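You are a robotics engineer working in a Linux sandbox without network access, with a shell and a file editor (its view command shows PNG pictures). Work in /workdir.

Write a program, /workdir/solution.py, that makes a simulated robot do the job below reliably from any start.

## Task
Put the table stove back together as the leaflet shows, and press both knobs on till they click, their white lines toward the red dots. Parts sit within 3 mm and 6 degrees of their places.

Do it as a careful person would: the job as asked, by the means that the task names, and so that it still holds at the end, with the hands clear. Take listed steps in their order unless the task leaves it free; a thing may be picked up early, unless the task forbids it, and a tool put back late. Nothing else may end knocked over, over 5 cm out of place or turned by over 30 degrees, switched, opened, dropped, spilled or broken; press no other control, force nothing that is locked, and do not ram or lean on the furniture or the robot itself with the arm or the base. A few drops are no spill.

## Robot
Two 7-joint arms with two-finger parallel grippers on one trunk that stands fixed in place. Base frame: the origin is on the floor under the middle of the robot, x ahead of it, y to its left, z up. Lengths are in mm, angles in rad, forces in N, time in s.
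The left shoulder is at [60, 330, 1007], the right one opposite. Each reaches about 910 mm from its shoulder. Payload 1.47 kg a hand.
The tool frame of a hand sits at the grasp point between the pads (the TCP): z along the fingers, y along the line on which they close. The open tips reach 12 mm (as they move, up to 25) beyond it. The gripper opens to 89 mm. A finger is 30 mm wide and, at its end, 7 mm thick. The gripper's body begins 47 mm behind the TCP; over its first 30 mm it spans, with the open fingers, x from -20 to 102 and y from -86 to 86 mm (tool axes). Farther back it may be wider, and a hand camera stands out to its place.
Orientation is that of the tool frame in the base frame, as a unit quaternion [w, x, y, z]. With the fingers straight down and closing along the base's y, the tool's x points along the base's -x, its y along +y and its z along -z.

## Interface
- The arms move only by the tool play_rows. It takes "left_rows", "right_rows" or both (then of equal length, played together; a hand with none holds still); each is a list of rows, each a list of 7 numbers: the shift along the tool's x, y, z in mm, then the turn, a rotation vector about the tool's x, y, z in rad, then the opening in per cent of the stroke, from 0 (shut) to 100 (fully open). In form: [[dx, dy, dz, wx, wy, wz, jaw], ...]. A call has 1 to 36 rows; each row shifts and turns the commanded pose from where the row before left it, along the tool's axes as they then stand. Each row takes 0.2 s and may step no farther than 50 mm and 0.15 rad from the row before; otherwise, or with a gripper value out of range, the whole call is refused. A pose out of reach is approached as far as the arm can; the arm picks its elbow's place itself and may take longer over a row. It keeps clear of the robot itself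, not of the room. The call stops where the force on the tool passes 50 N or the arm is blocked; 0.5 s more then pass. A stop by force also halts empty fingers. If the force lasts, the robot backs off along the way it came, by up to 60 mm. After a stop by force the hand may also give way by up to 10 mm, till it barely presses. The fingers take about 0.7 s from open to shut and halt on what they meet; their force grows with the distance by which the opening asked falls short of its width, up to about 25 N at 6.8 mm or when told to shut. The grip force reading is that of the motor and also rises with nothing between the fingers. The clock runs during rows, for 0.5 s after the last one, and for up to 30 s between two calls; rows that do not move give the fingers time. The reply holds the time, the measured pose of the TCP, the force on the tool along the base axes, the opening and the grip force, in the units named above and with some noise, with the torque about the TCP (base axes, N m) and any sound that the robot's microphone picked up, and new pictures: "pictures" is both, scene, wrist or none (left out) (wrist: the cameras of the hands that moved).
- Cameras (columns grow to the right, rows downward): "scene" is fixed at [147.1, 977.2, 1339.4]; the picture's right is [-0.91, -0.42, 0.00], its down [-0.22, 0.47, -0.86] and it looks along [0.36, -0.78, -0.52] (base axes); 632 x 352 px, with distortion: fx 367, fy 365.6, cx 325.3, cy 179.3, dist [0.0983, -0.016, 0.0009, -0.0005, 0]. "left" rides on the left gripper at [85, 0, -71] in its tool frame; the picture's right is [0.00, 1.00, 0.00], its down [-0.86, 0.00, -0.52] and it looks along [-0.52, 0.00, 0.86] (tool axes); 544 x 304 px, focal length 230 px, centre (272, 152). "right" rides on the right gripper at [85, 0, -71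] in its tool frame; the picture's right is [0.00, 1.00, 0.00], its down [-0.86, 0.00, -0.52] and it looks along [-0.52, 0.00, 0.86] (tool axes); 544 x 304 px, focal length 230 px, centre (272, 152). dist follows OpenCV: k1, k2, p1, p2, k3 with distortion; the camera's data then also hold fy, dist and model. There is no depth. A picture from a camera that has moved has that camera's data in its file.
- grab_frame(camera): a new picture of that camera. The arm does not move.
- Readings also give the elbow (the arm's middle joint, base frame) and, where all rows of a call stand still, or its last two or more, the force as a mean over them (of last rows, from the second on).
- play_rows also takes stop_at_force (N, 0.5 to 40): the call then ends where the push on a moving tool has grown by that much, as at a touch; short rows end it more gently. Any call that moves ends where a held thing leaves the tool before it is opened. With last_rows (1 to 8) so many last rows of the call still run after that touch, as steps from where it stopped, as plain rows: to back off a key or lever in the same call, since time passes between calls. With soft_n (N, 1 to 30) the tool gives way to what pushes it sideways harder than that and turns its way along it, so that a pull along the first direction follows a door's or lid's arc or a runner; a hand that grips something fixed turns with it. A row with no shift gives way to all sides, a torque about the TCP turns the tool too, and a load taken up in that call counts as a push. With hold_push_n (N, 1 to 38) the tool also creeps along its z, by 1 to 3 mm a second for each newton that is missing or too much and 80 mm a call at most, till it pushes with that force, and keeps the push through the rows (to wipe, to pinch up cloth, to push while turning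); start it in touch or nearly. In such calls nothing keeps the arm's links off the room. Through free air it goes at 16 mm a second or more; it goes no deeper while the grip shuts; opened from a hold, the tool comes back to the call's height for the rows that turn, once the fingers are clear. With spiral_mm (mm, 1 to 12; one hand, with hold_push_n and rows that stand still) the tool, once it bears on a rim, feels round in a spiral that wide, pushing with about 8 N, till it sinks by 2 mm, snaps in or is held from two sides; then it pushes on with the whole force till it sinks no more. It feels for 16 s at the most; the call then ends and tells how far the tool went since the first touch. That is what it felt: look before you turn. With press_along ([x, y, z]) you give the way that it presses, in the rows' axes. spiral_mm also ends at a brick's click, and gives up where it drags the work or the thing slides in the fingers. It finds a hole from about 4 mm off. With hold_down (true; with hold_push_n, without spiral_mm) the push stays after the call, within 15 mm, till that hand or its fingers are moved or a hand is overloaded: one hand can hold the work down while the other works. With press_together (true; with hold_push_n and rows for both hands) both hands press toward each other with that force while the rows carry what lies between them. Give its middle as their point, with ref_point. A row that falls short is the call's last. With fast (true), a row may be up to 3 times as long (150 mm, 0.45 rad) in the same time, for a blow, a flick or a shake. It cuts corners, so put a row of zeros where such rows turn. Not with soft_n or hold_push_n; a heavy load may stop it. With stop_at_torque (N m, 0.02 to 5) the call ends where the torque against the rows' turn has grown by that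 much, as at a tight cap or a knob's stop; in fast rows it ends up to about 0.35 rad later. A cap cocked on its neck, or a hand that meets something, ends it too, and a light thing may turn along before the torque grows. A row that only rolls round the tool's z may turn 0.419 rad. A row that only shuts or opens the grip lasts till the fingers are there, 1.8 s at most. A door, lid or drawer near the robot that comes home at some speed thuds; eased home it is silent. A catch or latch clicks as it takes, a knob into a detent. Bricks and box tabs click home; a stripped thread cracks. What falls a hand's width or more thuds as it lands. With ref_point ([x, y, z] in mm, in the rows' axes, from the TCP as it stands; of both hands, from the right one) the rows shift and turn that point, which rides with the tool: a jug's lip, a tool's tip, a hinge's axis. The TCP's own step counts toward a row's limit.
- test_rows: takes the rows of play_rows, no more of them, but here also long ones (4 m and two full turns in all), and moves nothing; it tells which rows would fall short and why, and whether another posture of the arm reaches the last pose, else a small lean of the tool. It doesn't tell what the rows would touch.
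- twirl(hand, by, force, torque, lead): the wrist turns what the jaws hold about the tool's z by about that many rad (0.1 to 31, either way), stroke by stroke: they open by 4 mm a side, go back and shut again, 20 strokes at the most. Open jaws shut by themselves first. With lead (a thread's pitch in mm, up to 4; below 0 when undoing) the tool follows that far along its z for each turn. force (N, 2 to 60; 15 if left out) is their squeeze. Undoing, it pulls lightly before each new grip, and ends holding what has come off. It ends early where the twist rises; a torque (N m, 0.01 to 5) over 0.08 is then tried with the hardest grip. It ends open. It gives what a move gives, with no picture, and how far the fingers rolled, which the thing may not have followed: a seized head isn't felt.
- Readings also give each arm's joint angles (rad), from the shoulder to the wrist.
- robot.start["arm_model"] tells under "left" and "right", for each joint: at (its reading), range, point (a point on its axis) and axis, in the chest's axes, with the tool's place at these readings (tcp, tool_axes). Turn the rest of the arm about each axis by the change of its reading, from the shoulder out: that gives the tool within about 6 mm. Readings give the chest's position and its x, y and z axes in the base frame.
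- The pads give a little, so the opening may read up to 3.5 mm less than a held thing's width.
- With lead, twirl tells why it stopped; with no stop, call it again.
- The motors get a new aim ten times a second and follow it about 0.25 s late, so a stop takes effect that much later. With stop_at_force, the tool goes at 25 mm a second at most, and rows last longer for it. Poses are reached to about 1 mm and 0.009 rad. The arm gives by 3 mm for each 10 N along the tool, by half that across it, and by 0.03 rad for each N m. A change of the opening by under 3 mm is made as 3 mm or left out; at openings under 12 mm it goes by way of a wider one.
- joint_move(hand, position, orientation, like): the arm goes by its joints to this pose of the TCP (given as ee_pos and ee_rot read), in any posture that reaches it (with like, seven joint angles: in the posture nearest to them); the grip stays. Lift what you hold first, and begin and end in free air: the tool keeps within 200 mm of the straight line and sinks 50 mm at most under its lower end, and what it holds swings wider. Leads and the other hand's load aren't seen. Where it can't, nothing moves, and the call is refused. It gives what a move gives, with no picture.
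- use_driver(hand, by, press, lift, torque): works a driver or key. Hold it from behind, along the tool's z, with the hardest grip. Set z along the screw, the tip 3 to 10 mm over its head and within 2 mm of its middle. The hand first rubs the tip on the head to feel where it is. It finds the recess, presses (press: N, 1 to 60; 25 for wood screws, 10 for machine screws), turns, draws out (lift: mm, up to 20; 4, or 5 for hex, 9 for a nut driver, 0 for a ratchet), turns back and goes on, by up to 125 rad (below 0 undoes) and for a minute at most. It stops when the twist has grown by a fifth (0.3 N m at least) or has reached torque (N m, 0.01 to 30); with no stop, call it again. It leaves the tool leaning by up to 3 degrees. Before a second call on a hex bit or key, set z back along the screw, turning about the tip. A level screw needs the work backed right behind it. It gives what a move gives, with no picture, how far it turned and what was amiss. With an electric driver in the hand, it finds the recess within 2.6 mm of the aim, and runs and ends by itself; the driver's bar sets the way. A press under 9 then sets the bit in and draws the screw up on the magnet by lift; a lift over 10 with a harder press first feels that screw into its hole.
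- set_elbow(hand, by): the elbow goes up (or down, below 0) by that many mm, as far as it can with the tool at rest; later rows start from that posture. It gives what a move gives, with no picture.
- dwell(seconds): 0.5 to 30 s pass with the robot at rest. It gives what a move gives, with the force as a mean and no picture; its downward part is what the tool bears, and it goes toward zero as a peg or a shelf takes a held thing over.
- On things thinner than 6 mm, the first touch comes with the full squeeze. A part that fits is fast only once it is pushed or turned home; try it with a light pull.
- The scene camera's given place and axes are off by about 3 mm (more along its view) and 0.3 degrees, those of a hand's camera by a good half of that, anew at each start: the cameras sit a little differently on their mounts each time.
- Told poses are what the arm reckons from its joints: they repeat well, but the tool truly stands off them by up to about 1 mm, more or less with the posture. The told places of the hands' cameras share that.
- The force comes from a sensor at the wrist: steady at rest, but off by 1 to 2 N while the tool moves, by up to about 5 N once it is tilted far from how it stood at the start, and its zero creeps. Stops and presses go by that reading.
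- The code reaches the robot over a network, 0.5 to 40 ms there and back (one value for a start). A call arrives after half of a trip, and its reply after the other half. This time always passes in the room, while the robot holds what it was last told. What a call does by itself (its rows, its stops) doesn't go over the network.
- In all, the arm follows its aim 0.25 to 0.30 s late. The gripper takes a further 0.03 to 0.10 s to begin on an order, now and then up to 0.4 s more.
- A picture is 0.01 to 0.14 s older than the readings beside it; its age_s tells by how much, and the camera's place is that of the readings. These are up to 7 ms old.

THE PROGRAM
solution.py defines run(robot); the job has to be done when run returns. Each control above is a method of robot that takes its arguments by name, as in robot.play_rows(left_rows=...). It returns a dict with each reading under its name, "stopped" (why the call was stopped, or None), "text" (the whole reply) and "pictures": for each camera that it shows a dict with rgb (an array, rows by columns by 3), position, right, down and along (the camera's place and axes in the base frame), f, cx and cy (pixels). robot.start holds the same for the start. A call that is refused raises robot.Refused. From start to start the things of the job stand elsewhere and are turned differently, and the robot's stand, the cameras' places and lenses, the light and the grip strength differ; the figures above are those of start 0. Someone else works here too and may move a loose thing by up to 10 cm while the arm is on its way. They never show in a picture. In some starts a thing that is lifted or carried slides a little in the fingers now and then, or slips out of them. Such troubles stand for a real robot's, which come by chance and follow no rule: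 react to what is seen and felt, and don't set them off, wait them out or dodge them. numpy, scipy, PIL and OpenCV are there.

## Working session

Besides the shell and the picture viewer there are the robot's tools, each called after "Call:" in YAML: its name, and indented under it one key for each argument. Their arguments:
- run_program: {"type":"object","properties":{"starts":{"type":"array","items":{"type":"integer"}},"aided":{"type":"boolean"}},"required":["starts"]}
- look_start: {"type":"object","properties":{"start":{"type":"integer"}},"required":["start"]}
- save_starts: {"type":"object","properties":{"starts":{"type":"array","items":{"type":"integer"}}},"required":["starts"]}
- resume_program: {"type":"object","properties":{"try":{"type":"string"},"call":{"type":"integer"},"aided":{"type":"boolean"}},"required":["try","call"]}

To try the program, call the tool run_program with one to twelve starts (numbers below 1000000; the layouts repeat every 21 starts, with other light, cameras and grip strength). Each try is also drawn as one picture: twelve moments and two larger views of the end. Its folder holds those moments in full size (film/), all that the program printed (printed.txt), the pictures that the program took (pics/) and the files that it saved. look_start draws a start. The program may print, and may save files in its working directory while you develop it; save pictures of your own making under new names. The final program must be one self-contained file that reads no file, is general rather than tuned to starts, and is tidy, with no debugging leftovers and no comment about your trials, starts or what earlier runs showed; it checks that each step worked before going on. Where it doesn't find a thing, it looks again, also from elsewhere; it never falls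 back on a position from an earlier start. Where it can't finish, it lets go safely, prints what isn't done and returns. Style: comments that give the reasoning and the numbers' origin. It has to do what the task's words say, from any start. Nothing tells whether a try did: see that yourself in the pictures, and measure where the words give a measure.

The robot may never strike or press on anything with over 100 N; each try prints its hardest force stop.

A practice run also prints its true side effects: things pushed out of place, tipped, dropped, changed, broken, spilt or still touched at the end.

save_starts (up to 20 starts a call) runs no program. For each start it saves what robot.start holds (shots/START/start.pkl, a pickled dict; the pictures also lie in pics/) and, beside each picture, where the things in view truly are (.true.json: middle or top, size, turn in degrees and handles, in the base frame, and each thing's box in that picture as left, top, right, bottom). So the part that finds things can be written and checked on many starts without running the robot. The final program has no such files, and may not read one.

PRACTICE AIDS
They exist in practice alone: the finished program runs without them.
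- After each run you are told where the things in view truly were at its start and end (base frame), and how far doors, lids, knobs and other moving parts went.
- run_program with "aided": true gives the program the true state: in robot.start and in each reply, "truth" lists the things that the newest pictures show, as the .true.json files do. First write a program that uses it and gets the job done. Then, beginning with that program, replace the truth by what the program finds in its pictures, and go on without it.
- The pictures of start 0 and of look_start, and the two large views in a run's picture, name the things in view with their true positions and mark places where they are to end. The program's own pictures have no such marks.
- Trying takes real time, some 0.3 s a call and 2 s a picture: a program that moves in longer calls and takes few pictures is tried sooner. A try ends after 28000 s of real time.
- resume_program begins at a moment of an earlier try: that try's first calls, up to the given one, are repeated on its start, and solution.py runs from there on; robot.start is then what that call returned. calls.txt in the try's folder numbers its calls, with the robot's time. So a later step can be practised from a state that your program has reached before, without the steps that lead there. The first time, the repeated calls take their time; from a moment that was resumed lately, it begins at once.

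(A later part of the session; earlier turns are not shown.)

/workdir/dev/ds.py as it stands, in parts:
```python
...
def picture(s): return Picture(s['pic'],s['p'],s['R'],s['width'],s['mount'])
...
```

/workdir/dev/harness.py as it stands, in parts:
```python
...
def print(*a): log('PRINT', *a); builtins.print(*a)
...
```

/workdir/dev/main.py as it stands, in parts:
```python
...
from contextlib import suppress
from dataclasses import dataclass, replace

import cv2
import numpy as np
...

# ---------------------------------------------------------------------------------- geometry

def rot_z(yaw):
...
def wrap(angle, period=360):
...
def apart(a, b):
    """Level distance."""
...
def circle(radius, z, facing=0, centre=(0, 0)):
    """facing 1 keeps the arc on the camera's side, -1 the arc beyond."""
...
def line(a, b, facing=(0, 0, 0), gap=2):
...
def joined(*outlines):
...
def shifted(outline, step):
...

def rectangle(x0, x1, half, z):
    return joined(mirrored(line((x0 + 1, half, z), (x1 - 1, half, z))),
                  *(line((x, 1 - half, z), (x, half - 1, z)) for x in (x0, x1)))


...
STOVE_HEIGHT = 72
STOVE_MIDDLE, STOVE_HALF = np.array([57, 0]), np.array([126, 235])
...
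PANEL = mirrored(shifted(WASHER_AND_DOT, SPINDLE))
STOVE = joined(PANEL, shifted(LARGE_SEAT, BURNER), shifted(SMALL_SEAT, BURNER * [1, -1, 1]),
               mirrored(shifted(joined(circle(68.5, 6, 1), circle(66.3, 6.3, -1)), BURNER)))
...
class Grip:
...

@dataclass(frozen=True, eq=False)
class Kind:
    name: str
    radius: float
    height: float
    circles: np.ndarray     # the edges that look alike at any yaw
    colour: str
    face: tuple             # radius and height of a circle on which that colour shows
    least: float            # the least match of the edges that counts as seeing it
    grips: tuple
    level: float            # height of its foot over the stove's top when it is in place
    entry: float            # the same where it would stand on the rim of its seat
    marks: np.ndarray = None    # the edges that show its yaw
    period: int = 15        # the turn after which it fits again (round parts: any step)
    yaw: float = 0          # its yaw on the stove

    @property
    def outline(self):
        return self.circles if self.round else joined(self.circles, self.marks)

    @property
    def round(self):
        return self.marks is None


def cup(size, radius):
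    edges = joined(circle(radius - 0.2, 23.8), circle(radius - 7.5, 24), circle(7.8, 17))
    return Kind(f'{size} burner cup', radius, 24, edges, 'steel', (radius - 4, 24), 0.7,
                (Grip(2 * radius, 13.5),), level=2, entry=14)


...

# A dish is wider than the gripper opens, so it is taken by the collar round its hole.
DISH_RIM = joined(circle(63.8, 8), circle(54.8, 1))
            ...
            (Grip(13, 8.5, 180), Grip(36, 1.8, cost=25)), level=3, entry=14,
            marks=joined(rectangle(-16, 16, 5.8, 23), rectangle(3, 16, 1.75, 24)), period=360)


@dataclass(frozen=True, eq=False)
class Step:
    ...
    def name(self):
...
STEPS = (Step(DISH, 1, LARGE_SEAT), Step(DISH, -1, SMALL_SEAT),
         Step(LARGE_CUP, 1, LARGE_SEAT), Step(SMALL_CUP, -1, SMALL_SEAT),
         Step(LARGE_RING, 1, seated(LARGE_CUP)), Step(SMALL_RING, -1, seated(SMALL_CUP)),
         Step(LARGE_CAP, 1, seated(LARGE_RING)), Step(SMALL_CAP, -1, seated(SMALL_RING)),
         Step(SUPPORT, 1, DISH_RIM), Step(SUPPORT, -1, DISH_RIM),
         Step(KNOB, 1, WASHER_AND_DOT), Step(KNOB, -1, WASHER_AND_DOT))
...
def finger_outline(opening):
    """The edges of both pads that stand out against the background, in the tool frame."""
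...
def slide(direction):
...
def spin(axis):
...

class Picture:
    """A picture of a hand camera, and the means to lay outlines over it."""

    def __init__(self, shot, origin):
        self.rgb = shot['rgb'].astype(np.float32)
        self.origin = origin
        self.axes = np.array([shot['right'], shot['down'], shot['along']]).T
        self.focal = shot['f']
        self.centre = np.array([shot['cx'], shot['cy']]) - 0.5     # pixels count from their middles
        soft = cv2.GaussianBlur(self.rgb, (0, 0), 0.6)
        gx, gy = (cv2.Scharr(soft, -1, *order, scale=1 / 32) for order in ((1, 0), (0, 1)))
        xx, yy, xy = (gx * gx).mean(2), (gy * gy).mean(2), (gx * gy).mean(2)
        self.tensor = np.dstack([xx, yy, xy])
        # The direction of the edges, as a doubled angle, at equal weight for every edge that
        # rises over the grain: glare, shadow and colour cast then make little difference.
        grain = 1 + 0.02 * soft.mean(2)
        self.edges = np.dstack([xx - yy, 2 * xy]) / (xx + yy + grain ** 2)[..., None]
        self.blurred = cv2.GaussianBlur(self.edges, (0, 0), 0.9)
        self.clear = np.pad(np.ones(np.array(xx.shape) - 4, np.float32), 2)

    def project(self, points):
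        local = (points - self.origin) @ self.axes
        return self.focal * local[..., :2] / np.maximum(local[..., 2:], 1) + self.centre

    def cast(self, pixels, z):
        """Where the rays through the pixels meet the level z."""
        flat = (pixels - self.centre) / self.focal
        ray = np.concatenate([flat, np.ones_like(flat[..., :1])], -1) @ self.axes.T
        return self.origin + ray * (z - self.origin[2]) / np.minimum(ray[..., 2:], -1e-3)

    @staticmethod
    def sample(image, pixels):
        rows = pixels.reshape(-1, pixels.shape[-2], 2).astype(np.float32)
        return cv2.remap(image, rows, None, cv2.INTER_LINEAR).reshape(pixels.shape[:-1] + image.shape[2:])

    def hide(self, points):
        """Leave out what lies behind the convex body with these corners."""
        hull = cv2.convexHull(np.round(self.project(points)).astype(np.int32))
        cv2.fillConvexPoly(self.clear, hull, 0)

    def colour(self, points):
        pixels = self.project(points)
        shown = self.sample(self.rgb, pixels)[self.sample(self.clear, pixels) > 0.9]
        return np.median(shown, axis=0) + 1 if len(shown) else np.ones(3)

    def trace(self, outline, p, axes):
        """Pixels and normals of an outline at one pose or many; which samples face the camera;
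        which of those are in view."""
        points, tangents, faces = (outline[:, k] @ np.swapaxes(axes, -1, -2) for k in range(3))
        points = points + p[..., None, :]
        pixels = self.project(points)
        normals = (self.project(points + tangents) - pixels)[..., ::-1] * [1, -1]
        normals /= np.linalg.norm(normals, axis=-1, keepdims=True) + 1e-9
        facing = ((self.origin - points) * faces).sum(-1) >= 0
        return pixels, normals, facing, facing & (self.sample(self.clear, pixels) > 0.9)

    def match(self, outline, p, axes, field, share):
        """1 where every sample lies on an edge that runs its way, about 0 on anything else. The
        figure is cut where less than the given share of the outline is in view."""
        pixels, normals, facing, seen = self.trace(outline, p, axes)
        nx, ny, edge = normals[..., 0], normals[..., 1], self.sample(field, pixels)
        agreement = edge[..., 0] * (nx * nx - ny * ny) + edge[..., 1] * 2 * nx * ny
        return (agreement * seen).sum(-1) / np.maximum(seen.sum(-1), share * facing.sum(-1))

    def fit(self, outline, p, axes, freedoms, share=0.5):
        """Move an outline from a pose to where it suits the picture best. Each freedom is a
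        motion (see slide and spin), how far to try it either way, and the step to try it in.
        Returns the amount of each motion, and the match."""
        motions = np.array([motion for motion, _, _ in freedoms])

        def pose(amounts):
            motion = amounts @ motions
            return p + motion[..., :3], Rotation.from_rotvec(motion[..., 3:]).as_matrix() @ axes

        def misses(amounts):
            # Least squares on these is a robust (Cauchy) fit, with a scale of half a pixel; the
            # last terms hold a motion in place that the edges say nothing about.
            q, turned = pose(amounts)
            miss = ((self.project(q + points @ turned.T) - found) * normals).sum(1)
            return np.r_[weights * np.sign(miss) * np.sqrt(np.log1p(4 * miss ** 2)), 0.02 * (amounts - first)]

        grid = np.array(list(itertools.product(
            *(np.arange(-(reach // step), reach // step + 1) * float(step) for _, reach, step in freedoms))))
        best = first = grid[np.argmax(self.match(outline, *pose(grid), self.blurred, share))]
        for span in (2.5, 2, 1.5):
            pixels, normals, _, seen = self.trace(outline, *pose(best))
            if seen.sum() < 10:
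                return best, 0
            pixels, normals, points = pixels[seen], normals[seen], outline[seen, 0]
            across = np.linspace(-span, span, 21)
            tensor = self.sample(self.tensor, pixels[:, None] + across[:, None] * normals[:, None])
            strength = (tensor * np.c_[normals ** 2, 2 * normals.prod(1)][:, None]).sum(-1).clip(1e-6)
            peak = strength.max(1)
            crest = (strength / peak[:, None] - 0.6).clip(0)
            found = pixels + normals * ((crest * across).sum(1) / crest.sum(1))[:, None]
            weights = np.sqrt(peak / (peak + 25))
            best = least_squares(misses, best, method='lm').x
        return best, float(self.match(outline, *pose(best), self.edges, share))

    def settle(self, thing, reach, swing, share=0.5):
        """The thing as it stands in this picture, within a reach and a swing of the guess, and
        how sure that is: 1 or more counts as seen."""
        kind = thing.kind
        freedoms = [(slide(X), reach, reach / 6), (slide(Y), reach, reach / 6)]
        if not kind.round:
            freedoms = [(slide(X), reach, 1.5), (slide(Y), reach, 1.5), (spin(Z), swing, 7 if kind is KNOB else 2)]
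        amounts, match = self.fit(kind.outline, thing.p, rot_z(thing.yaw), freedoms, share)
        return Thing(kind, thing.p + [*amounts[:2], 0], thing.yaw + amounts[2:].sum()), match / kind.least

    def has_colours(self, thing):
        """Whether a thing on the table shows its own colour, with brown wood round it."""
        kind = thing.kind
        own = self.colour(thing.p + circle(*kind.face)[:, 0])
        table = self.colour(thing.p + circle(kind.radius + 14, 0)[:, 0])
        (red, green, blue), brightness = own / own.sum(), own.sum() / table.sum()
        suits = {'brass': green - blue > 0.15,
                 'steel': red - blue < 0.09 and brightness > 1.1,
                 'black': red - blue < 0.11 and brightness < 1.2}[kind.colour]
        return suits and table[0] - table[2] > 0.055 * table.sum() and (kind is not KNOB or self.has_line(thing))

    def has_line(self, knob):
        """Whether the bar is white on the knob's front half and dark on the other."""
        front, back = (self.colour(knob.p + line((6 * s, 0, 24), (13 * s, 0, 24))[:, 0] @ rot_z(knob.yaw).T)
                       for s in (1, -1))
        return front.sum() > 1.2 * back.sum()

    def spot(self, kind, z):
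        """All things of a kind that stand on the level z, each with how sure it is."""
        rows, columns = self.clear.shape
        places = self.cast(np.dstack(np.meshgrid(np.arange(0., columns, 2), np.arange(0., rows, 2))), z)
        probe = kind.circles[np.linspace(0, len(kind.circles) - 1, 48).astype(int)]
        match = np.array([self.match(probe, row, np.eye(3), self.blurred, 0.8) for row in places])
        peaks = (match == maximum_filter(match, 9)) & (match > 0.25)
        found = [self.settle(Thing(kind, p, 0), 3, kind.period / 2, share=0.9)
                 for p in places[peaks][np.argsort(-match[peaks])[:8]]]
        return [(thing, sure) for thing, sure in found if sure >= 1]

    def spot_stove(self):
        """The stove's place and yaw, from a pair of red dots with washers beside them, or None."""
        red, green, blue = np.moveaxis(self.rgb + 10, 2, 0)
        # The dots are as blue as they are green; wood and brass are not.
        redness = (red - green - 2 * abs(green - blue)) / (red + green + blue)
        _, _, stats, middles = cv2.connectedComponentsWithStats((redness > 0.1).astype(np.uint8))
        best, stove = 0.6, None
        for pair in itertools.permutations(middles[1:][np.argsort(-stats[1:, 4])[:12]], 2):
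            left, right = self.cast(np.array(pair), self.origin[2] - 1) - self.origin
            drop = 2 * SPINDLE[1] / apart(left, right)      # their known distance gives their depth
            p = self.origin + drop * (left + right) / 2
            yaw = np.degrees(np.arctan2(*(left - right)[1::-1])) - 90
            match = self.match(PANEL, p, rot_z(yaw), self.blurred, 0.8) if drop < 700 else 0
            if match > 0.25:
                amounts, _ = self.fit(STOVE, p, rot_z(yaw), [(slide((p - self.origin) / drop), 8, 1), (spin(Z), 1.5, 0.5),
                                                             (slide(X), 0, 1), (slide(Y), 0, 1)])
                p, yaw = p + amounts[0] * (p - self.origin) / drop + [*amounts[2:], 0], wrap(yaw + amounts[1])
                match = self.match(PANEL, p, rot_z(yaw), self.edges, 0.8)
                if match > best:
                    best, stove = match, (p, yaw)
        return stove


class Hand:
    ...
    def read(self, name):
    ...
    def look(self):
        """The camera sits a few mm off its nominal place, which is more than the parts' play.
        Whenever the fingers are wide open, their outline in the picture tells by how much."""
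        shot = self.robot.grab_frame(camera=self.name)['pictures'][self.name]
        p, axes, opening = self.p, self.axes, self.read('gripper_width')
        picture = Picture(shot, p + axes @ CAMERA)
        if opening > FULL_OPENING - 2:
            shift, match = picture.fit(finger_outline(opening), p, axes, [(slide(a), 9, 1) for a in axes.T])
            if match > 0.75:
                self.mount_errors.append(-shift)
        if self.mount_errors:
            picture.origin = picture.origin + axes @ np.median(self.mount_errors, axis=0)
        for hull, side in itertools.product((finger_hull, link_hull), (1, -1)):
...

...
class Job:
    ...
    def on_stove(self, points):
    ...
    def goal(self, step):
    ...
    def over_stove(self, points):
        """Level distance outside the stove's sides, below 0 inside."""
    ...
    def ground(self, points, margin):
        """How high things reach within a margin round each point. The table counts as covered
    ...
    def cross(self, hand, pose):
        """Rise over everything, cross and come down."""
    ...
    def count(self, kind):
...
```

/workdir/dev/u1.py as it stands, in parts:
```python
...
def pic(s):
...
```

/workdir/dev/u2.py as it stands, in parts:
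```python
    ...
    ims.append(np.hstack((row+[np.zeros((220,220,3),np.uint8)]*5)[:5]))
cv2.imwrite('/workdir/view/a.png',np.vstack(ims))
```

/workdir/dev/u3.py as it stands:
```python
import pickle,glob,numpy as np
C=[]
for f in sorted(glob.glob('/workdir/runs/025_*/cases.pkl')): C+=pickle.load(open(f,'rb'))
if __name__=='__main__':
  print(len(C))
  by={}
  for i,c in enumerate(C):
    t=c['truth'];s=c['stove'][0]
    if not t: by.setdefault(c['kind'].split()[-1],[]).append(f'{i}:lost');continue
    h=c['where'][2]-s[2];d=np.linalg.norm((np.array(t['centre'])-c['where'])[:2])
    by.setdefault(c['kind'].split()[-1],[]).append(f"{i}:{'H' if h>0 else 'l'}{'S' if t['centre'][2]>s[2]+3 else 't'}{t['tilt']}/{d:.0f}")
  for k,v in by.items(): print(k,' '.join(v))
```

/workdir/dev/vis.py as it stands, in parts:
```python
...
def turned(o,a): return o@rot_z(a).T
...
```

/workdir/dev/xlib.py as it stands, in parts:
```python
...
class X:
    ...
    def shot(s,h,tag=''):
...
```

```bash
cd /workdir; cat > dev/edit1.py <<'E'
import re
s=open('/workdir/dev/main_v3.py').read()
def rep(a,b,n=1):
    global s
    assert s.count(a)==n,(a,s.count(a))
    s=s.replace(a,b)
def between(a,b,new):
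    global s
    i=s.index(a);j=s.index(b,i);s=s[:i]+new+s[j:]

rep('''    yaw: float = 0          # its yaw on the stove
''','''    yaw: float = 0          # its yaw on the stove
    under: 'Kind' = None    # the same part when it lies upside down
    flipped: bool = False
''')
between('def cup(size','# A dish is wider','''def with_underside(kind, edges, face, low):
    grips = (Grip(2 * kind.radius, low),)
    return replace(kind, under=replace(kind, circles=edges, face=face, grips=grips, marks=None, period=15, flipped=True))


def cup(size, radius, spigot):
    edges = joined(circle(radius - 0.2, 23.8), circle(radius - 7.5, 24), circle(7.8, 17))
    kind = Kind(f'{size} burner cup', radius, 24, edges, 'steel', (radius - 4, 24), 0.7,
                (Grip(2 * radius, 13.5),), level=2, entry=14)
    edges = joined(circle(radius - 0.2, 12), circle(spigot, 24), circle(7.8, 24))
    return with_underside(kind, edges, (radius - 4, 12), 3)


def ring(size, radius, spigot):
    edges = joined(circle(radius - 1, 15.5), circle(10.2, 15.7))
    kind = Kind(f'{size} burner ring', radius, 16, edges, 'brass', (radius - 8, 16), 0.7,
                (Grip(2 * radius, 7.5),), level=20, entry=26)
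    edges = joined(circle(radius - 0.6, 9.5), circle(spigot, 16), circle(9.4, 16))
    return with_underside(kind, edges, (radius - 4, 10), 2)


def cap(size, radius):
    edges = joined(circle(radius, 14, -1), circle(radius - 1, 14.5, 1), circle(radius, 7, 1))
    kind = Kind(f'{size} burner cap', radius, 16, edges, 'black', (0.7 * radius, 15), 0.62,
                (Grip(2 * radius, 8),), level=29, entry=36)
    edges = joined(circle(radius, 9.3), circle(radius - 0.7, 1.5, 1), circle(7.6, 16))
    return with_underside(kind, edges, (0.7 * radius, 9), 2)


# Cups, rings and caps stand on a narrow spigot. The tips stop 1 to 1.5 mm above the underside
# of the wide body, so that they stay off the part beneath when the spigot goes home.
LARGE_CUP, SMALL_CUP = cup('large', 28, 15.4), cup('small', 22, 11.4)
LARGE_RING, SMALL_RING = ring('large', 29, 17.8), ring('small', 23, 12.6)
LARGE_CAP, SMALL_CAP = cap('large', 22), cap('small', 16)

''')
rep('''rectangle(3, 16, 1.75, 24)), period=360)
''','''rectangle(3, 16, 1.75, 24)), period=360)
KNOB = with_underside(KNOB, joined(circle(18, 23.7), circle(18, 17.5, 1), circle(3.5, 24)), (13, 24), 16)
''')
between('@dataclass(frozen=True, eq=False)\nclass Thing','# ------','''def leaning(lean):
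    """The turn by a lean, or by each of many: a level rotation vector."""
    return Rotation.from_rotvec(np.asarray(lean) @ [X, Y], degrees=True).as_matrix()


def drum(kind, foot, axis):
    """The foot, radius and height of the upright drum round a part with this axis (or of many)."""
    cos, sin = abs(axis[..., 2]), apart(axis, Z)
    half = kind.height / 2 * cos + kind.radius * sin
    radius = np.maximum(kind.radius, kind.radius * cos + kind.height / 2 * sin)
    return foot + kind.height / 2 * axis - half[..., None] * Z, radius, 2 * half


@dataclass(frozen=True, eq=False)
class Thing:
    kind: Kind
    p: np.ndarray
    yaw: float
    lean: tuple = (0, 0)

    @cached_property
    def axes(self):
        return leaning(self.lean) @ rot_z(self.yaw)

    @cached_property
    def drum(self):
        return drum(self.kind, self.p, self.axes[:, 2])

    @property
    def upright(self):
        return not any(self.lean) and not self.kind.flipped


''')
rep('from dataclasses import dataclass, replace\n','from dataclasses import dataclass, replace\nfrom functools import cached_property\n')
between('class Picture:','    def has_colours','''class Picture:
    """A picture of a hand camera, and the means to lay outlines over it."""

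    def __init__(self, shot, origin):
        self.rgb = shot['rgb'].astype(np.float32)
        self.origin = origin
        self.axes = np.array([shot['right'], shot['down'], shot['along']]).T
        self.focal = shot['f']
        self.centre = np.array([shot['cx'], shot['cy']]) - 0.5     # pixels count from their middles
        soft = cv2.GaussianBlur(self.rgb, (0, 0), 0.6)
        gx, gy = (cv2.Scharr(soft, -1, *order, scale=1 / 32) for order in ((1, 0), (0, 1)))
        xx, yy, xy = (gx * gx).mean(2), (gy * gy).mean(2), (gx * gy).mean(2)
        self.tensor = np.dstack([xx, yy, xy])
        # The direction of the edges, as a doubled angle, at equal weight for every edge that
        # rises over the grain: glare, shadow and colour cast then make little difference.
        grain = 1 + 0.02 * soft.mean(2)
        self.edges = {0: np.dstack([xx - yy, 2 * xy]) / (xx + yy + grain ** 2)[..., None]}     # by blur
        # How far below the camera each pixel sees; the border sees nothing.
        self.depth = np.pad(np.full(np.array(xx.shape) - 6, 2000, np.float32), 3)

    def project(self, points):
        local = (points - self.origin) @ self.axes
        return self.focal * local[..., :2] / np.maximum(local[..., 2:], 1) + self.centre

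    def cast(self, pixels, z):
        """Where the rays through the pixels meet the level z."""
        flat = (pixels - self.centre) / self.focal
        ray = np.concatenate([flat, np.ones_like(flat[..., :1])], -1) @ self.axes.T
        return self.origin + ray * (z - self.origin[2]) / np.minimum(ray[..., 2:], -1e-3)

    @staticmethod
    def sample(image, pixels):
        rows = pixels.reshape(-1, pixels.shape[-2], 2).astype(np.float32)
        return cv2.remap(image, rows, None, cv2.INTER_LINEAR).reshape(pixels.shape[:-1] + image.shape[2:])

    def hide(self, points, depth=0):
        """Leave out what lies behind the convex body with these corners, from a depth on."""
        hull = cv2.convexHull(np.round(self.project(points)).astype(np.int32))
        behind = cv2.dilate(cv2.fillConvexPoly(np.zeros(self.depth.shape, np.uint8), hull, 1), None) > 0
        self.depth[behind] = self.depth[behind].clip(max=depth)

    def shows(self, points, pixels):
        return self.sample(self.depth, pixels) > (self.origin[2] - points[..., 2]).clip(0)

    def colour(self, thing, points):
        """The colour at points that are given in a thing's frame."""
        points = thing.p + points @ thing.axes.T
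        pixels = self.project(points)
        shown = self.sample(self.rgb, pixels)[self.shows(points, pixels)]
        return np.median(shown, axis=0) + 1 if len(shown) else np.ones(3)

    def trace(self, outline, p, axes):
        """Pixels and normals of an outline at one pose or many; which samples face the camera;
        which of those are in view."""
        points, tangents, faces = (outline[:, k] @ np.swapaxes(axes, -1, -2) for k in range(3))
        points = points + p[..., None, :]
        pixels = self.project(points)
        normals = (self.project(points + tangents) - pixels)[..., ::-1] * [1, -1]
        normals /= np.linalg.norm(normals, axis=-1, keepdims=True) + 1e-9
        facing = ((self.origin - points) * faces).sum(-1) >= 0
        return pixels, normals, facing, facing & self.shows(points, pixels)

    def tally(self, outline, p, axes, blur):
        """How many samples lie on edges that run their way, are in view, and face the camera."""
        if blur not in self.edges:
            self.edges[blur] = cv2.GaussianBlur(self.edges[0], (0, 0), blur)
        pixels, normals, facing, seen = self.trace(outline, p, axes)
        nx, ny, edge = normals[..., 0], normals[..., 1], self.sample(self.edges[blur], pixels)
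        agreement = edge[..., 0] * (nx * nx - ny * ny) + edge[..., 1] * 2 * nx * ny
        return (agreement * seen).sum(-1), seen.sum(-1), facing.sum(-1)

    def snap(self, outline, p, axes, span):
        """Find the strongest edge within so many pixels across each sample. Returns a function
        that tells how far the outline misses these edges at any pose; least squares on that is
        a robust (Cauchy) fit, with a scale of half a pixel."""
        pixels, normals, _, seen = self.trace(outline, p, axes)
        across = np.linspace(-span, span, 21)
        tensor = self.sample(self.tensor, pixels[:, None] + across[:, None] * normals[:, None])
        strength = (tensor * np.c_[normals ** 2, 2 * normals.prod(1)][:, None]).sum(-1).clip(1e-6)
        peak = strength.max(1)
        crest = (strength / peak[:, None] - 0.6).clip(0)
        found = pixels + normals * ((crest * across).sum(1) / crest.sum(1))[:, None]
        weights = seen * np.sqrt(peak / (peak + 25))

        def misses(q, turned):
            miss = ((self.project(q + outline[:, 0] @ turned.T) - found) * normals).sum(1)
            return weights * np.sign(miss) * np.sqrt(np.log1p(4 * miss ** 2))
        return misses

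    def settle(self, thing, reach, swing, share=0.5):
        """The thing as it stands in this picture, within a reach and a swing of the guess, and
        how sure that is: 1 or more counts as seen."""
        kind = thing.kind
        freedoms = [(slide(X), reach, reach / 6), (slide(Y), reach, reach / 6)]
        if not kind.round:
            freedoms = [(slide(X), reach, 1.5), (slide(Y), reach, 1.5), (spin(Z), swing, 7 if kind is KNOB else 2)]
        amounts, score = fit([self], kind.outline, thing.p, thing.axes, freedoms, share)
        return Thing(kind, thing.p + [*amounts[:2], 0], thing.yaw + amounts[2:].sum()), score / kind.least

''')
between('    def has_colours','    def spot_stove','''    def has_colours(self, thing):
        """Whether a thing on the table shows its own colour, with brown wood round it."""
        kind = thing.kind
        own, table = (self.colour(thing, circle(*where)[:, 0]) for where in (kind.face, (kind.radius + 14, 0)))
        (red, green, blue), brightness = own / own.sum(), own.sum() / table.sum()
        suits = {'brass': green - blue > 0.15,
                 'steel': red - blue < 0.09 and brightness > 1.1,
                 'black': red - blue < 0.11 and brightness < 1.2}[kind.colour]
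        return suits and table[0] - table[2] > 0.055 * table.sum() and (kind is not KNOB or self.has_line(thing))

    def has_line(self, knob):
        """Whether the bar is white on the knob's front half and dark on the other."""
        front, back = (self.colour(knob, line((6 * s, 0, 24), (13 * s, 0, 24))[:, 0]) for s in (1, -1))
        return front.sum() > 1.2 * back.sum()

    def spot(self, kind, z):
        """All things of a kind that stand on the level z, each with how sure it is."""
        rows, columns = self.depth.shape
        places = self.cast(np.dstack(np.meshgrid(np.arange(0., columns, 2), np.arange(0., rows, 2))), z)
        scores = np.array([match([self], thinned(kind.circles, 48), row, np.eye(3), 0.9, 0.8) for row in places])
        peaks = (scores == maximum_filter(scores, 9)) & (scores > 0.25)
        found = [self.settle(Thing(kind, p, 0), 3, kind.period / 2, share=0.9)
                 for p in places[peaks][np.argsort(-scores[peaks])[:8]]]
        return [(thing, sure) for thing, sure in found if sure >= 1]

''')
rep('''            match = self.match(PANEL, p, rot_z(yaw), self.blurred, 0.8) if drop < 700 else 0
            if match > 0.25:
                amounts, _ = self.fit(STOVE, p, rot_z(yaw), [(slide((p - self.origin) / drop), 8, 1), (spin(Z), 1.5, 0.5),
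                                                             (slide(X), 0, 1), (slide(Y), 0, 1)])
                p, yaw = p + amounts[0] * (p - self.origin) / drop + [*amounts[2:], 0], wrap(yaw + amounts[1])
                match = self.match(PANEL, p, rot_z(yaw), self.edges, 0.8)
                if match > best:
                    best, stove = match, (p, yaw)
        return stove
''','''            if drop < 700 and match([self], PANEL, p, rot_z(yaw), 0.9, 0.8) > 0.25:
                ray = (p - self.origin) / drop
                freedoms = [(slide(ray), 8, 1), (spin(Z), 1.5, 0.5), (slide(X), 0, 1), (slide(Y), 0, 1)]
                amounts, _ = fit([self], STOVE, p, rot_z(yaw), freedoms)
                p, yaw = p + amounts[0] * ray + [*amounts[2:], 0], wrap(yaw + amounts[1])
                score = match([self], PANEL, p, rot_z(yaw), 0, 0.8)
                if score > best:
                    best, stove = score, (p, yaw)
        return stove


def match(pictures, outline, p, axes, blur, share):
    """1 where every sample lies on an edge that runs its way, about 0 on anything else. The
    figure is cut where less than the given share of the outline is in view."""
    agreeing, seen, facing = np.sum([picture.tally(outline, p, axes, blur) for picture in pictures], axis=0)
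    return agreeing / np.maximum(seen, share * facing + 1e-9)


def fit(pictures, outline, p, axes, freedoms, share=0.5):
    """Move an outline from a pose to where it suits the pictures best. Each freedom is a motion
    (see slide and spin), how far to try it either way, and the step to try it in. Returns the
    amount of each motion, and the match."""
    motions = np.array([motion for motion, _, _ in freedoms])

    def pose(amounts):
        motion = amounts @ motions
        return p + motion[..., :3], Rotation.from_rotvec(motion[..., 3:]).as_matrix() @ axes

    def misses(amounts):
        # The last terms hold a motion in place that the edges say nothing about.
        return np.concatenate([snap(*pose(amounts)) for snap in snaps] + [0.02 * (amounts - first)])

    grid = np.array(list(itertools.product(
        *(np.arange(-(reach // step), reach // step + 1) * float(step) for _, reach, step in freedoms))))
    best = first = grid[np.argmax(match(pictures, outline, *pose(grid), 0.9, share))]
    for span in (2.5, 2, 1.5):
        snaps = [picture.snap(outline, *pose(best), span) for picture in pictures]
        best = least_squares(misses, best, method='lm').x
    return best, float(match(pictures, outline, *pose(best), 0, share))
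''')
rep('''def rectangle(''','''def thinned(outline, count):
    return outline[np.linspace(0, len(outline) - 1, count).astype(int)]


def rectangle(''')
rep('''            shift, match = picture.fit(finger_outline(opening), p, axes, [(slide(a), 9, 1) for a in axes.T])
            if match > 0.75:''','''            shift, score = fit([picture], finger_outline(opening), p, axes, [(slide(a), 9, 1) for a in axes.T])
            if score > 0.75:''')
open('/workdir/dev/main.py','w').write(s)
E
python dev/edit1.py && cat > dev/u4.py <<'E'
import sys,time
from u1 import *
from u3 import C
import main
KINDS={k.name:k for k in (s.kind for s in STEPS)}
def setup(c):
    j=Job.__new__(Job);j.stove,j.stove_yaw=c['stove'];j.done=[];j.load=None
    j.loose=[Thing(KINDS[n.replace('junk ','')],p,y) for n,p,y in c['known']]
    P=[pic(s) for s in c['shots']]
    corners = j.on_stove(np.array([(*(STOVE_MIDDLE + STOVE_HALF * signs), 0) for signs in itertools.product((1, -1), repeat=2)]))
    for p in P: p.hide(corners,p.origin[2]-j.stove[2]+5)
    return j,P
def draw(c,P,things):
    row=[]
    for s,p in zip(c['shots'],P):
        ctr=np.array(c['truth']['centre'],float) if c['truth'] else c['where'];k=KINDS[c['kind']]
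        w=int(max(70,3.2*k.radius));sc=210/w;px=p.project(ctr)
        im=cv2.resize(cv2.getRectSubPix(s['pic']['rgb'],(w,w),tuple(px)),(210,210),interpolation=cv2.INTER_CUBIC)[...,::-1].copy()
        im=(255*(im/255.)**0.7).astype(np.uint8)
        for t in things:
            q,_,_,seen=p.trace(t.kind.outline,t.p,t.axes)
            for u in (q[seen]-px)*sc+104.5: cv2.circle(im,tuple(np.round(u).astype(int)),0,(0,255,0) if not t.kind.flipped else (255,0,255),-1)
        row.append(im)
    return np.hstack(row)
E
echo ok
```

```text
ok
```

```bash
cd /workdir; cat > dev/u5.py <<'E'
from u4 import *
RNG=np.random.default_rng(0)
def possible(self, kind, middles, axes):
    bottom, _, _ = drum(kind, middles - kind.height / 2 * axes, axes)
    floor = self.stove[2] - STOVE_HEIGHT * (self.over_stove(middles) > 0)
    free = (bottom[:, 2] > floor - 3 - 12 * apart(axes, Z)) & (bottom[:, 2] < self.ground(middles, kind.radius) + 5) & (axes[:,2]>0.3)
    for t in self.loose + [self.goal(step) for step in self.done]:
        free &= np.linalg.norm(middles - t.p - t.kind.height / 2 * t.axes[:, 2], axis=1) > (12 if t.kind.name == kind.name else 6)
    return free
def locate(self, pictures, kind, where, N=400000, verbose=False):
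    probe = shifted(thinned(kind.circles, 36), -kind.height / 2 * Z)
    def scores(poses, blur):
        axes = leaning(poses[:, 3:])
        good = np.flatnonzero(possible(self, kind, poses[:, :3], axes[..., 2]))
        result = np.full(len(poses), -1.)
        for some in np.array_split(good, len(good) // 5000 + 1):
            if len(some): result[some] = match(pictures, probe, poses[some, :3], axes[some], blur, 0.6)
        return result
    poses = np.r_[where[:2], self.stove[2], 0, 0] + RNG.uniform(-1, 1, (N, 5)) * [75, 75, 75, 65, 65]
    spread = np.array([0.1 * kind.radius, 0.1 * kind.radius, 0.2 * kind.radius, 12, 12])
    blur = max(kind.radius / 12,2)
    score = scores(poses, blur)
    for count in (600, 300, 150, 80, 40, 20, 10, 5):
        poses = poses[np.argsort(-score)[:count]]
        brood = poses[:, None] + spread * RNG.normal(size=(count, 60, 5)) * RNG.uniform(size=(count, 60, 1))
        score = scores(brood.reshape(-1, 5), blur).reshape(count, -1)
        poses, score = brood[np.arange(count), score.argmax(1)], score.max(1)
        spread, blur = 0.8 * spread, max(0.9, 0.75 * blur)
    out = []
    for pose in poses:
        axes = leaning(pose[3:]); p = pose[:3] - kind.height / 2 * axes[:, 2]
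        freedoms = [(motion, 0, 1) for motion in (slide(X), slide(Y), slide(Z), spin(X), spin(Y))]
        a, sc = fit(pictures, kind.circles, p, axes, freedoms, 0.6)
        axis = (leaning(a[3:]) @ axes)[:, 2]
        lean = np.cross(Z, axis)[:2] / apart(axis, Z) * np.degrees(np.arccos(axis[2]))
        t = Thing(kind, p + a[:3], 0, tuple(lean))
        if not kind.round:
            (yaw,), sc = fit(pictures, kind.outline, t.p, t.axes, [(spin(axis), kind.period / 2, 2)], 0.6)
            t = replace(t, yaw=yaw)
        out.append((sc, t))
    return max(out, key=lambda o: o[0])
if __name__=='__main__':
    idx=[int(i) for i in sys.argv[1].split(',')] if sys.argv[1]!='tilted' else [i for i,c in enumerate(C) if c['truth'] and 3<c['truth']['tilt']][int(sys.argv[2])::2]
    res={}
    for i in idx:
        c=C[i];j,P=setup(c);k=KINDS[c['kind']];t0=time.time();T=c['truth'];txt=[];res[i]=[]
        for side in filter(None,(k,k.under)):
            sc,t=locate(j,P,side,c['where']);res[i].append((sc,t))
            L=np.hypot(*t.lean);L=180-L if side.flipped else L
            txt.append(f"{sc:.2f} e{np.linalg.norm(t.p+k.height/2*t.axes[:,2]-T['centre']):.0f} L{L:.0f}")
        print(i,c['kind'].replace('burner ',''),'tilt',T['tilt'],'d',apart(np.array(T['centre']),c['where']).round(),'|',' | '.join(txt),f'{time.time()-t0:.0f}s',flush=True)
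E
cd dev; export OMP_NUM_THREADS=1 OPENBLAS_NUM_THREADS=1; (python u5.py tilted 0 > /tmp/a0.txt 2>&1 & python u5.py tilted 1 > /tmp/a1.txt 2>&1; wait); cat /tmp/a0.txt /tmp/a1.txt | sort -k2,3 -k1n
```

```text
0 drip dish tilt 8 d 4.0 | 0.85 e2 L8 3s
6 drip dish tilt 4 d 10.0 | 0.78 e0 L4 3s
20 drip dish tilt 16 d 14.0 | 0.92 e1 L15 4s
22 drip dish tilt 7 d 28.0 | 0.80 e2 L7 3s
32 drip dish tilt 17 d 26.0 | 0.86 e1 L17 4s
33 drip dish tilt 13 d 72.0 | 0.83 e1 L12 4s
58 drip dish tilt 16 d 3.0 | 0.90 e1 L15 4s
60 drip dish tilt 47 d 13.0 | 0.75 e1 L47 4s
84 drip dish tilt 14 d 27.0 | 0.88 e1 L14 4s
86 drip dish tilt 8 d 4.0 | 0.83 e2 L7 2s
106 drip dish tilt 4 d 17.0 | 0.81 e1 L4 3s
123 drip dish tilt 14 d 12.0 | 0.83 e1 L14 4s
19 knob tilt 123 d 45.0 | 0.26 e110 L72 | 0.58 e98 L110 7s
102 knob tilt 107 d 200.0 | 0.64 e191 L63 | 0.79 e177 L113 6s
13 large cap tilt 97 d 13.0 | 0.58 e61 L19 | 0.58 e61 L169 7s
39 large cap tilt 180 d 71.0 | 0.79 e143 L74 | 0.56 e150 L105 6s
51 large cap tilt 17 d 30.0 | 0.88 e1 L17 | 0.63 e4 L164 6s
93 large cap tilt 97 d 61.0 | 0.91 e75 L2 | 0.94 e73 L176 6s
117 large cap tilt 17 d 5.0 | 0.90 e1 L15 | 0.65 e5 L163 6s
133 large cap tilt 21 d 37.0 | 0.87 e1 L22 | 0.61 e4 L159 6s
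7 large cup tilt 5 d 11.0 | 0.81 e2 L5 | 0.56 e6 L174 7s
61 large cup tilt 40 d 35.0 | 0.83 e1 L41 | 0.50 e8 L166 6s
110 large cup tilt 12 d 22.0 | 0.88 e1 L12 | 0.56 e4 L178 5s
127 large cup tilt 16 d 9.0 | 0.79 e2 L16 | 0.61 e7 L172 5s
10 large ring tilt 31 d 32.0 | 0.75 e1 L29 | 0.51 e2 L159 7s
38 large ring tilt 14 d 0.0 | 0.81 e2 L14 | 0.55 e57 L165 5s
50 large ring tilt 17 d 32.0 | 0.97 e1 L18 | 0.58 e3 L170 6s
64 large ring tilt 180 d 68.0 | 0.92 e5 L2 | 0.91 e1 L180 6s
91 large ring tilt 90 d 47.0 | 0.47 e92 L70 | 0.47 e62 L109 6s
114 large ring tilt 17 d 3.0 | 0.80 e2 L18 | 0.55 e72 L170 6s
131 large ring tilt 24 d 6.0 | 0.75 e2 L21 | 0.45 e1 L169 6s
18 pan support tilt 10 d 9.0 | 0.68 e2 L11 2s
29 pan support tilt 180 d 218.0 | 0.53 e331 L73 4s
30 pan support tilt 6 d 18.0 | 0.68 e2 L7 2s
42 pan support tilt 9 d 5.0 | 0.74 e1 L10 2s
44 pan support tilt 52 d 53.0 | 0.74 e2 L52 4s
55 pan support tilt 9 d 25.0 | 0.76 e1 L9 4s
56 pan support tilt 33 d 29.0 | 0.78 e1 L33 4s
77 pan support tilt 39 d 31.0 | 0.75 e1 L38 4s
101 pan support tilt 45 d 54.0 | 0.75 e2 L45 3s
121 pan support tilt 9 d 3.0 | 0.48 e8 L10 3s
122 pan support tilt 9 d 94.0 | 0.48 e6 L14 4s
136 pan support tilt 42 d 18.0 | 0.76 e2 L42 4s
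137 pan support tilt 41 d 32.0 | 0.73 e2 L41 3s
14 small cap tilt 180 d 47.0 | 0.69 e6 L7 | 0.68 e1 L178 6s
27 small cap tilt 25 d 4.0 | 0.80 e2 L22 | 0.58 e4 L154 5s
40 small cap tilt 180 d 73.0 | 0.84 e6 L5 | 0.78 e2 L178 6s
52 small cap tilt 180 d 63.0 | 0.66 e139 L78 | 0.75 e1 L179 6s
75 small cap tilt 180 d 58.0 | 0.77 e5 L20 | 0.74 e2 L174 6s
94 small cap tilt 180 d 170.0 | 0.44 e217 L8 | 0.51 e219 L159 7s
120 small cap tilt 40 d 45.0 | 0.71 e94 L74 | 0.52 e95 L106 6s
135 small cap tilt 180 d 74.0 | 0.81 e4 L7 | 0.81 e1 L178 5s
24 small cup tilt 180 d 94.0 | 0.52 e160 L70 | 0.44 e105 L107 6s
36 small cup tilt 50 d 20.0 | 0.45 e116 L67 | 0.43 e44 L154 5s
63 small cup tilt 50 d 34.0 | 0.63 e1 L50 | 0.46 e8 L154 5s
90 small cup tilt 180 d 76.0 | 0.64 e4 L32 | 0.96 e1 L179 6s
113 small cup tilt 20 d 4.0 | 0.74 e1 L21 | 0.49 e98 L112 5s
128 small cup tilt 180 d 79.0 | 0.66 e156 L66 | 0.95 e1 L179 6s
26 small ring tilt 7 d 31.0 | 0.91 e1 L7 | 0.55 e5 L169 6s
115 small ring tilt 180 d 17.0 | 0.94 e5 L2 | 0.89 e1 L179 7s
132 small ring tilt 180 d 83.0 | 0.94 e4 L3 | 0.89 e1 L177 6s
```

```bash
cd /workdir/dev; cat > u6.py <<'E'
from u4 import *
idx=[int(i) for i in sys.argv[1].split(',')]
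rows=[]
for i in idx:
    j,P=setup(C[i]);im=draw(C[i],P,[]);cv2.putText(im,f"{i} {C[i]['kind']} {C[i]['truth']['tilt']}",(3,14),0,0.5,(0,255,255),1);rows.append(im)
if len(rows)%2: rows.append(rows[0]*0)
cv2.imwrite('/workdir/view/a.png',np.vstack([np.hstack(rows[i:i+2]) for i in range(0,len(rows),2)]))
E
python u6.py 19,36,120,93,13,91,63,121
```

```text
(no output)
```

View /workdir/view/a.png

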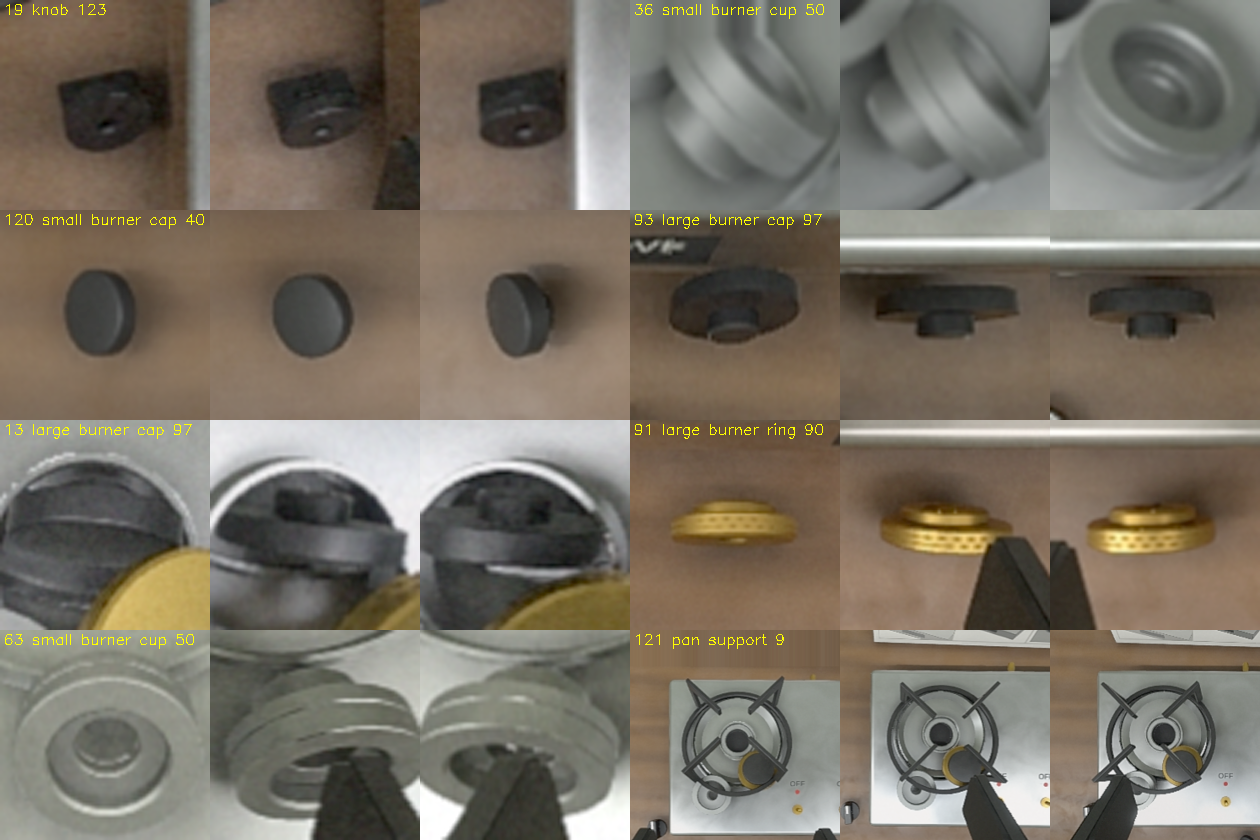

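```bash
cd /workdir; cat > dev/u5.py <<'E'
from u4 import *
RNG=np.random.default_rng(0)
def arc(r,z,up):   # visible where n=(out + up*Z) faces the camera
    c=circle(r,z,1);c[:,2]+=up*Z;return c
def face(r,z):
    c=circle(r,z);c[:,2]=Z;return c
def solid(k):
    n=k.name.split()[-1];r=k.radius
    if n=='cup':
        s=16.8 if r>25 else 12.6
        if k.flipped: return joined(circle(r-.2,12),arc(r,0.3,0),circle(s-1.3,24),face(7.8,24))
        return joined(circle(r-.2,23.8),face(r-7.5,24),arc(7.8,17,0)*[[1],[1],[0]]+np.array([0*Z,0*Z,Z]),arc(r,12,0),arc(s-1,0,-(r-s)/12))
    if n=='ring':
        s=17.8 if r>25 else 12.6
        if k.flipped: return joined(circle(r-.6,9.5),arc(r-.6,0.5,0),circle(s,16),face(9.4,16))
        return joined(circle(r-1,15.5),face(10.2,15.7),arc(r-.6,6.5,0),arc(s,0,-(r-s)/6))
    if n=='cap':
        if k.flipped: return k.circles
        return joined(k.circles,arc(7.6,0,-(r-7.6)/7))
    if n=='knob':
        if k.flipped: return k.circles
        return joined(k.circles)
    return k.circles
def possible(self, kind, middles, axes):
    bottom, _, _ = drum(kind, middles - kind.height / 2 * axes, axes)
    floor = self.stove[2] - STOVE_HEIGHT * (self.over_stove(middles) > 0)
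    free = (bottom[:, 2] > floor - 3 - 12 * apart(axes, Z)) & (bottom[:, 2] < self.ground(middles, kind.radius) + 5) & (axes[:,2]>(0 if kind.under or kind.flipped else 0.5))
    for t in self.loose + [self.goal(step) for step in self.done]:
        free &= np.linalg.norm(middles - t.p - t.kind.height / 2 * t.axes[:, 2], axis=1) > (12 if t.kind.name == kind.name else 8)
    return free
def merit(pictures,outline,p,axes,blur):
    A=S=F=0
    for P in pictures:
        if blur not in P.edges: P.edges[blur]=cv2.GaussianBlur(P.edges[0],(0,0),blur)
        px,n,facing,seen=P.trace(outline,p,axes);e=P.sample(P.edges[blur],px)*seen[...,None]
        d=np.stack([n[...,0]**2-n[...,1]**2,2*n[...,0]*n[...,1]],-1)*seen[...,None];c=seen.sum(-1)
        A=A+(e*d).sum((-1,-2))-K*(e.sum(-2)*d.sum(-2)).sum(-1)/np.maximum(c,1);S=S+c;F=F+facing.sum(-1)
    return A/np.maximum(S,0.6*F+1e-9)
K=0.6
def locate(self, pictures, kind, where, N=700000, verbose=False):
    full=solid(kind)
    probe = shifted(thinned(full, 48), -kind.height / 2 * Z)
    def scores(poses, blur):
        axes = leaning(poses[:, 3:])
        good = np.flatnonzero(possible(self, kind, poses[:, :3], axes[..., 2]))
        result = np.full(len(poses), -1.)
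        for some in np.array_split(good, len(good) // 5000 + 1):
            if len(some): result[some] = merit(pictures, probe, poses[some, :3], axes[some], blur)
        return result
    poses = np.r_[where[:2], self.stove[2], 0, 0] + RNG.uniform(-1, 1, (N, 5)) * [75, 75, 75, 90, 90]
    spread = np.array([0.12 * kind.radius, 0.12 * kind.radius, 0.25 * kind.radius, 15, 15])
    blur = max(kind.radius / 12,2)
    score = scores(poses, blur)
    for count in (1000, 500, 250, 120, 60, 30, 15, 8):
        poses = poses[np.argsort(-score)[:count]]
        brood = poses[:, None] + spread * RNG.normal(size=(count, 50, 5)) * RNG.uniform(size=(count, 50, 1))
        score = scores(brood.reshape(-1, 5), blur).reshape(count, -1)
        poses, score = brood[np.arange(count), score.argmax(1)], score.max(1)
        spread, blur = 0.8 * spread, max(0.9, 0.75 * blur)
    out = []
    for pose in poses:
        axes = leaning(pose[3:]); p = pose[:3] - kind.height / 2 * axes[:, 2]
        freedoms = [(motion, 0, 1) for motion in (slide(X), slide(Y), slide(Z), spin(axes[:,0]), spin(axes[:,1]))]
        a, sc = fit(pictures, full, p, axes, freedoms, 0.6)
        axis = axes@leaning(a[3:])[:, 2]
        lean = np.cross(Z, axis)[:2] / apart(axis, Z) * np.degrees(np.arccos(axis[2]))
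        t = Thing(kind, p + a[:3], 0, tuple(lean))
        if not kind.round:
            (yaw,), sc = fit(pictures, kind.outline, t.p, t.axes, [(spin(axis), kind.period / 2, 2)], 0.6)
            t = replace(t, yaw=yaw)
        out.append((float(merit(pictures,full if kind.round else kind.outline,t.p,t.axes,0)), t))
    return max(out, key=lambda o: o[0])
if __name__=='__main__':
    idx=[int(i) for i in sys.argv[1].split(',')] if sys.argv[1]!='tilted' else [i for i,c in enumerate(C) if c['truth'] and 3<c['truth']['tilt'] and c['kind'] not in('drip dish','pan support')][int(sys.argv[2])::2]
    res={}
    for i in idx:
        c=C[i];j,P=setup(c);k=KINDS[c['kind']];t0=time.time();T=c['truth'];txt=[];res[i]=[]
        for side in filter(None,(k,k.under)):
            sc,t=locate(j,P,side,c['where']);res[i].append((sc,t))
            L=np.hypot(*t.lean);L=180-L if side.flipped else L
            txt.append(f"{sc:.2f} e{np.linalg.norm(t.p+k.height/2*t.axes[:,2]-T['centre']):.0f} L{L:.0f}")
        print(i,c['kind'].replace('burner ',''),'tilt',T['tilt'],'d',apart(np.array(T['centre']),c['where']).round(),'|',' | '.join(txt),f'{time.time()-t0:.0f}s',flush=True)
E
cd dev; export OMP_NUM_THREADS=1 OPENBLAS_NUM_THREADS=1; (python u5.py tilted 0 > /tmp/a0.txt 2>&1 & python u5.py tilted 1 > /tmp/a1.txt 2>&1; wait); cat /tmp/a0.txt /tmp/a1.txt | sort -k2,3 -k1n
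```

```text
19 knob tilt 123 d 45.0 | 0.24 e12 L34 | 0.37 e7 L154 18s
102 knob tilt 107 d 200.0 | 0.18 e195 L73 | 0.30 e195 L90 16s
13 large cap tilt 97 d 13.0 | 0.57 e61 L16 | 0.58 e61 L171 15s
39 large cap tilt 180 d 71.0 | 0.72 e6 L4 | 0.68 e1 L177 16s
51 large cap tilt 17 d 30.0 | 0.88 e1 L17 | 0.63 e4 L164 14s
93 large cap tilt 97 d 61.0 | 0.91 e75 L3 | 0.94 e73 L176 15s
117 large cap tilt 17 d 5.0 | 0.90 e1 L15 | 0.65 e5 L163 14s
133 large cap tilt 21 d 37.0 | 0.86 e1 L22 | 0.61 e4 L159 15s
7 large cup tilt 5 d 11.0 | 0.80 e2 L5 | 0.51 e6 L174 16s
61 large cup tilt 40 d 35.0 | 0.78 e1 L39 | 0.48 e7 L166 17s
110 large cup tilt 12 d 22.0 | 0.86 e1 L12 | 0.53 e5 L174 13s
127 large cup tilt 16 d 9.0 | 0.77 e2 L15 | 0.55 e7 L175 12s
10 large ring tilt 31 d 32.0 | 0.72 e2 L30 | 0.49 e2 L160 16s
38 large ring tilt 14 d 0.0 | 0.80 e1 L14 | 0.55 e57 L165 13s
50 large ring tilt 17 d 32.0 | 0.93 e1 L18 | 0.57 e6 L161 15s
64 large ring tilt 180 d 68.0 | 0.93 e5 L2 | 0.92 e1 L179 15s
91 large ring tilt 90 d 47.0 | 0.36 e1 L90 | 0.29 e3 L84 15s
114 large ring tilt 17 d 3.0 | 0.78 e1 L18 | 0.49 e61 L161 14s
131 large ring tilt 24 d 6.0 | 0.76 e2 L21 | 0.48 e1 L169 16s
14 small cap tilt 180 d 47.0 | 0.69 e6 L7 | 0.68 e1 L177 14s
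27 small cap tilt 25 d 4.0 | 0.79 e2 L22 | 0.58 e4 L154 13s
40 small cap tilt 180 d 73.0 | 0.83 e6 L5 | 0.78 e2 L178 14s
52 small cap tilt 180 d 63.0 | 0.74 e6 L8 | 0.75 e1 L179 16s
75 small cap tilt 180 d 58.0 | 0.76 e5 L18 | 0.73 e2 L174 12s
94 small cap tilt 180 d 170.0 | 0.49 e247 L77 | 0.49 e219 L161 16s
120 small cap tilt 40 d 45.0 | 0.84 e1 L38 | 0.59 e6 L139 16s
135 small cap tilt 180 d 74.0 | 0.81 e5 L6 | 0.81 e1 L178 12s
24 small cup tilt 180 d 94.0 | 0.65 e5 L26 | 0.44 e81 L174 15s
36 small cup tilt 50 d 20.0 | 0.36 e44 L3 | 0.39 e43 L160 12s
63 small cup tilt 50 d 34.0 | 0.60 e0 L50 | 0.43 e86 L169 12s
90 small cup tilt 180 d 76.0 | 0.71 e6 L22 | 0.94 e1 L180 15s
113 small cup tilt 20 d 4.0 | 0.70 e1 L20 | 0.38 e4 L162 13s
128 small cup tilt 180 d 79.0 | 0.78 e8 L9 | 0.92 e1 L179 16s
26 small ring tilt 7 d 31.0 | 0.87 e1 L7 | 0.58 e5 L171 14s
115 small ring tilt 180 d 17.0 | 0.94 e4 L2 | 0.90 e1 L179 18s
132 small ring tilt 180 d 83.0 | 0.94 e2 L13 | 0.89 e1 L178 16s
```

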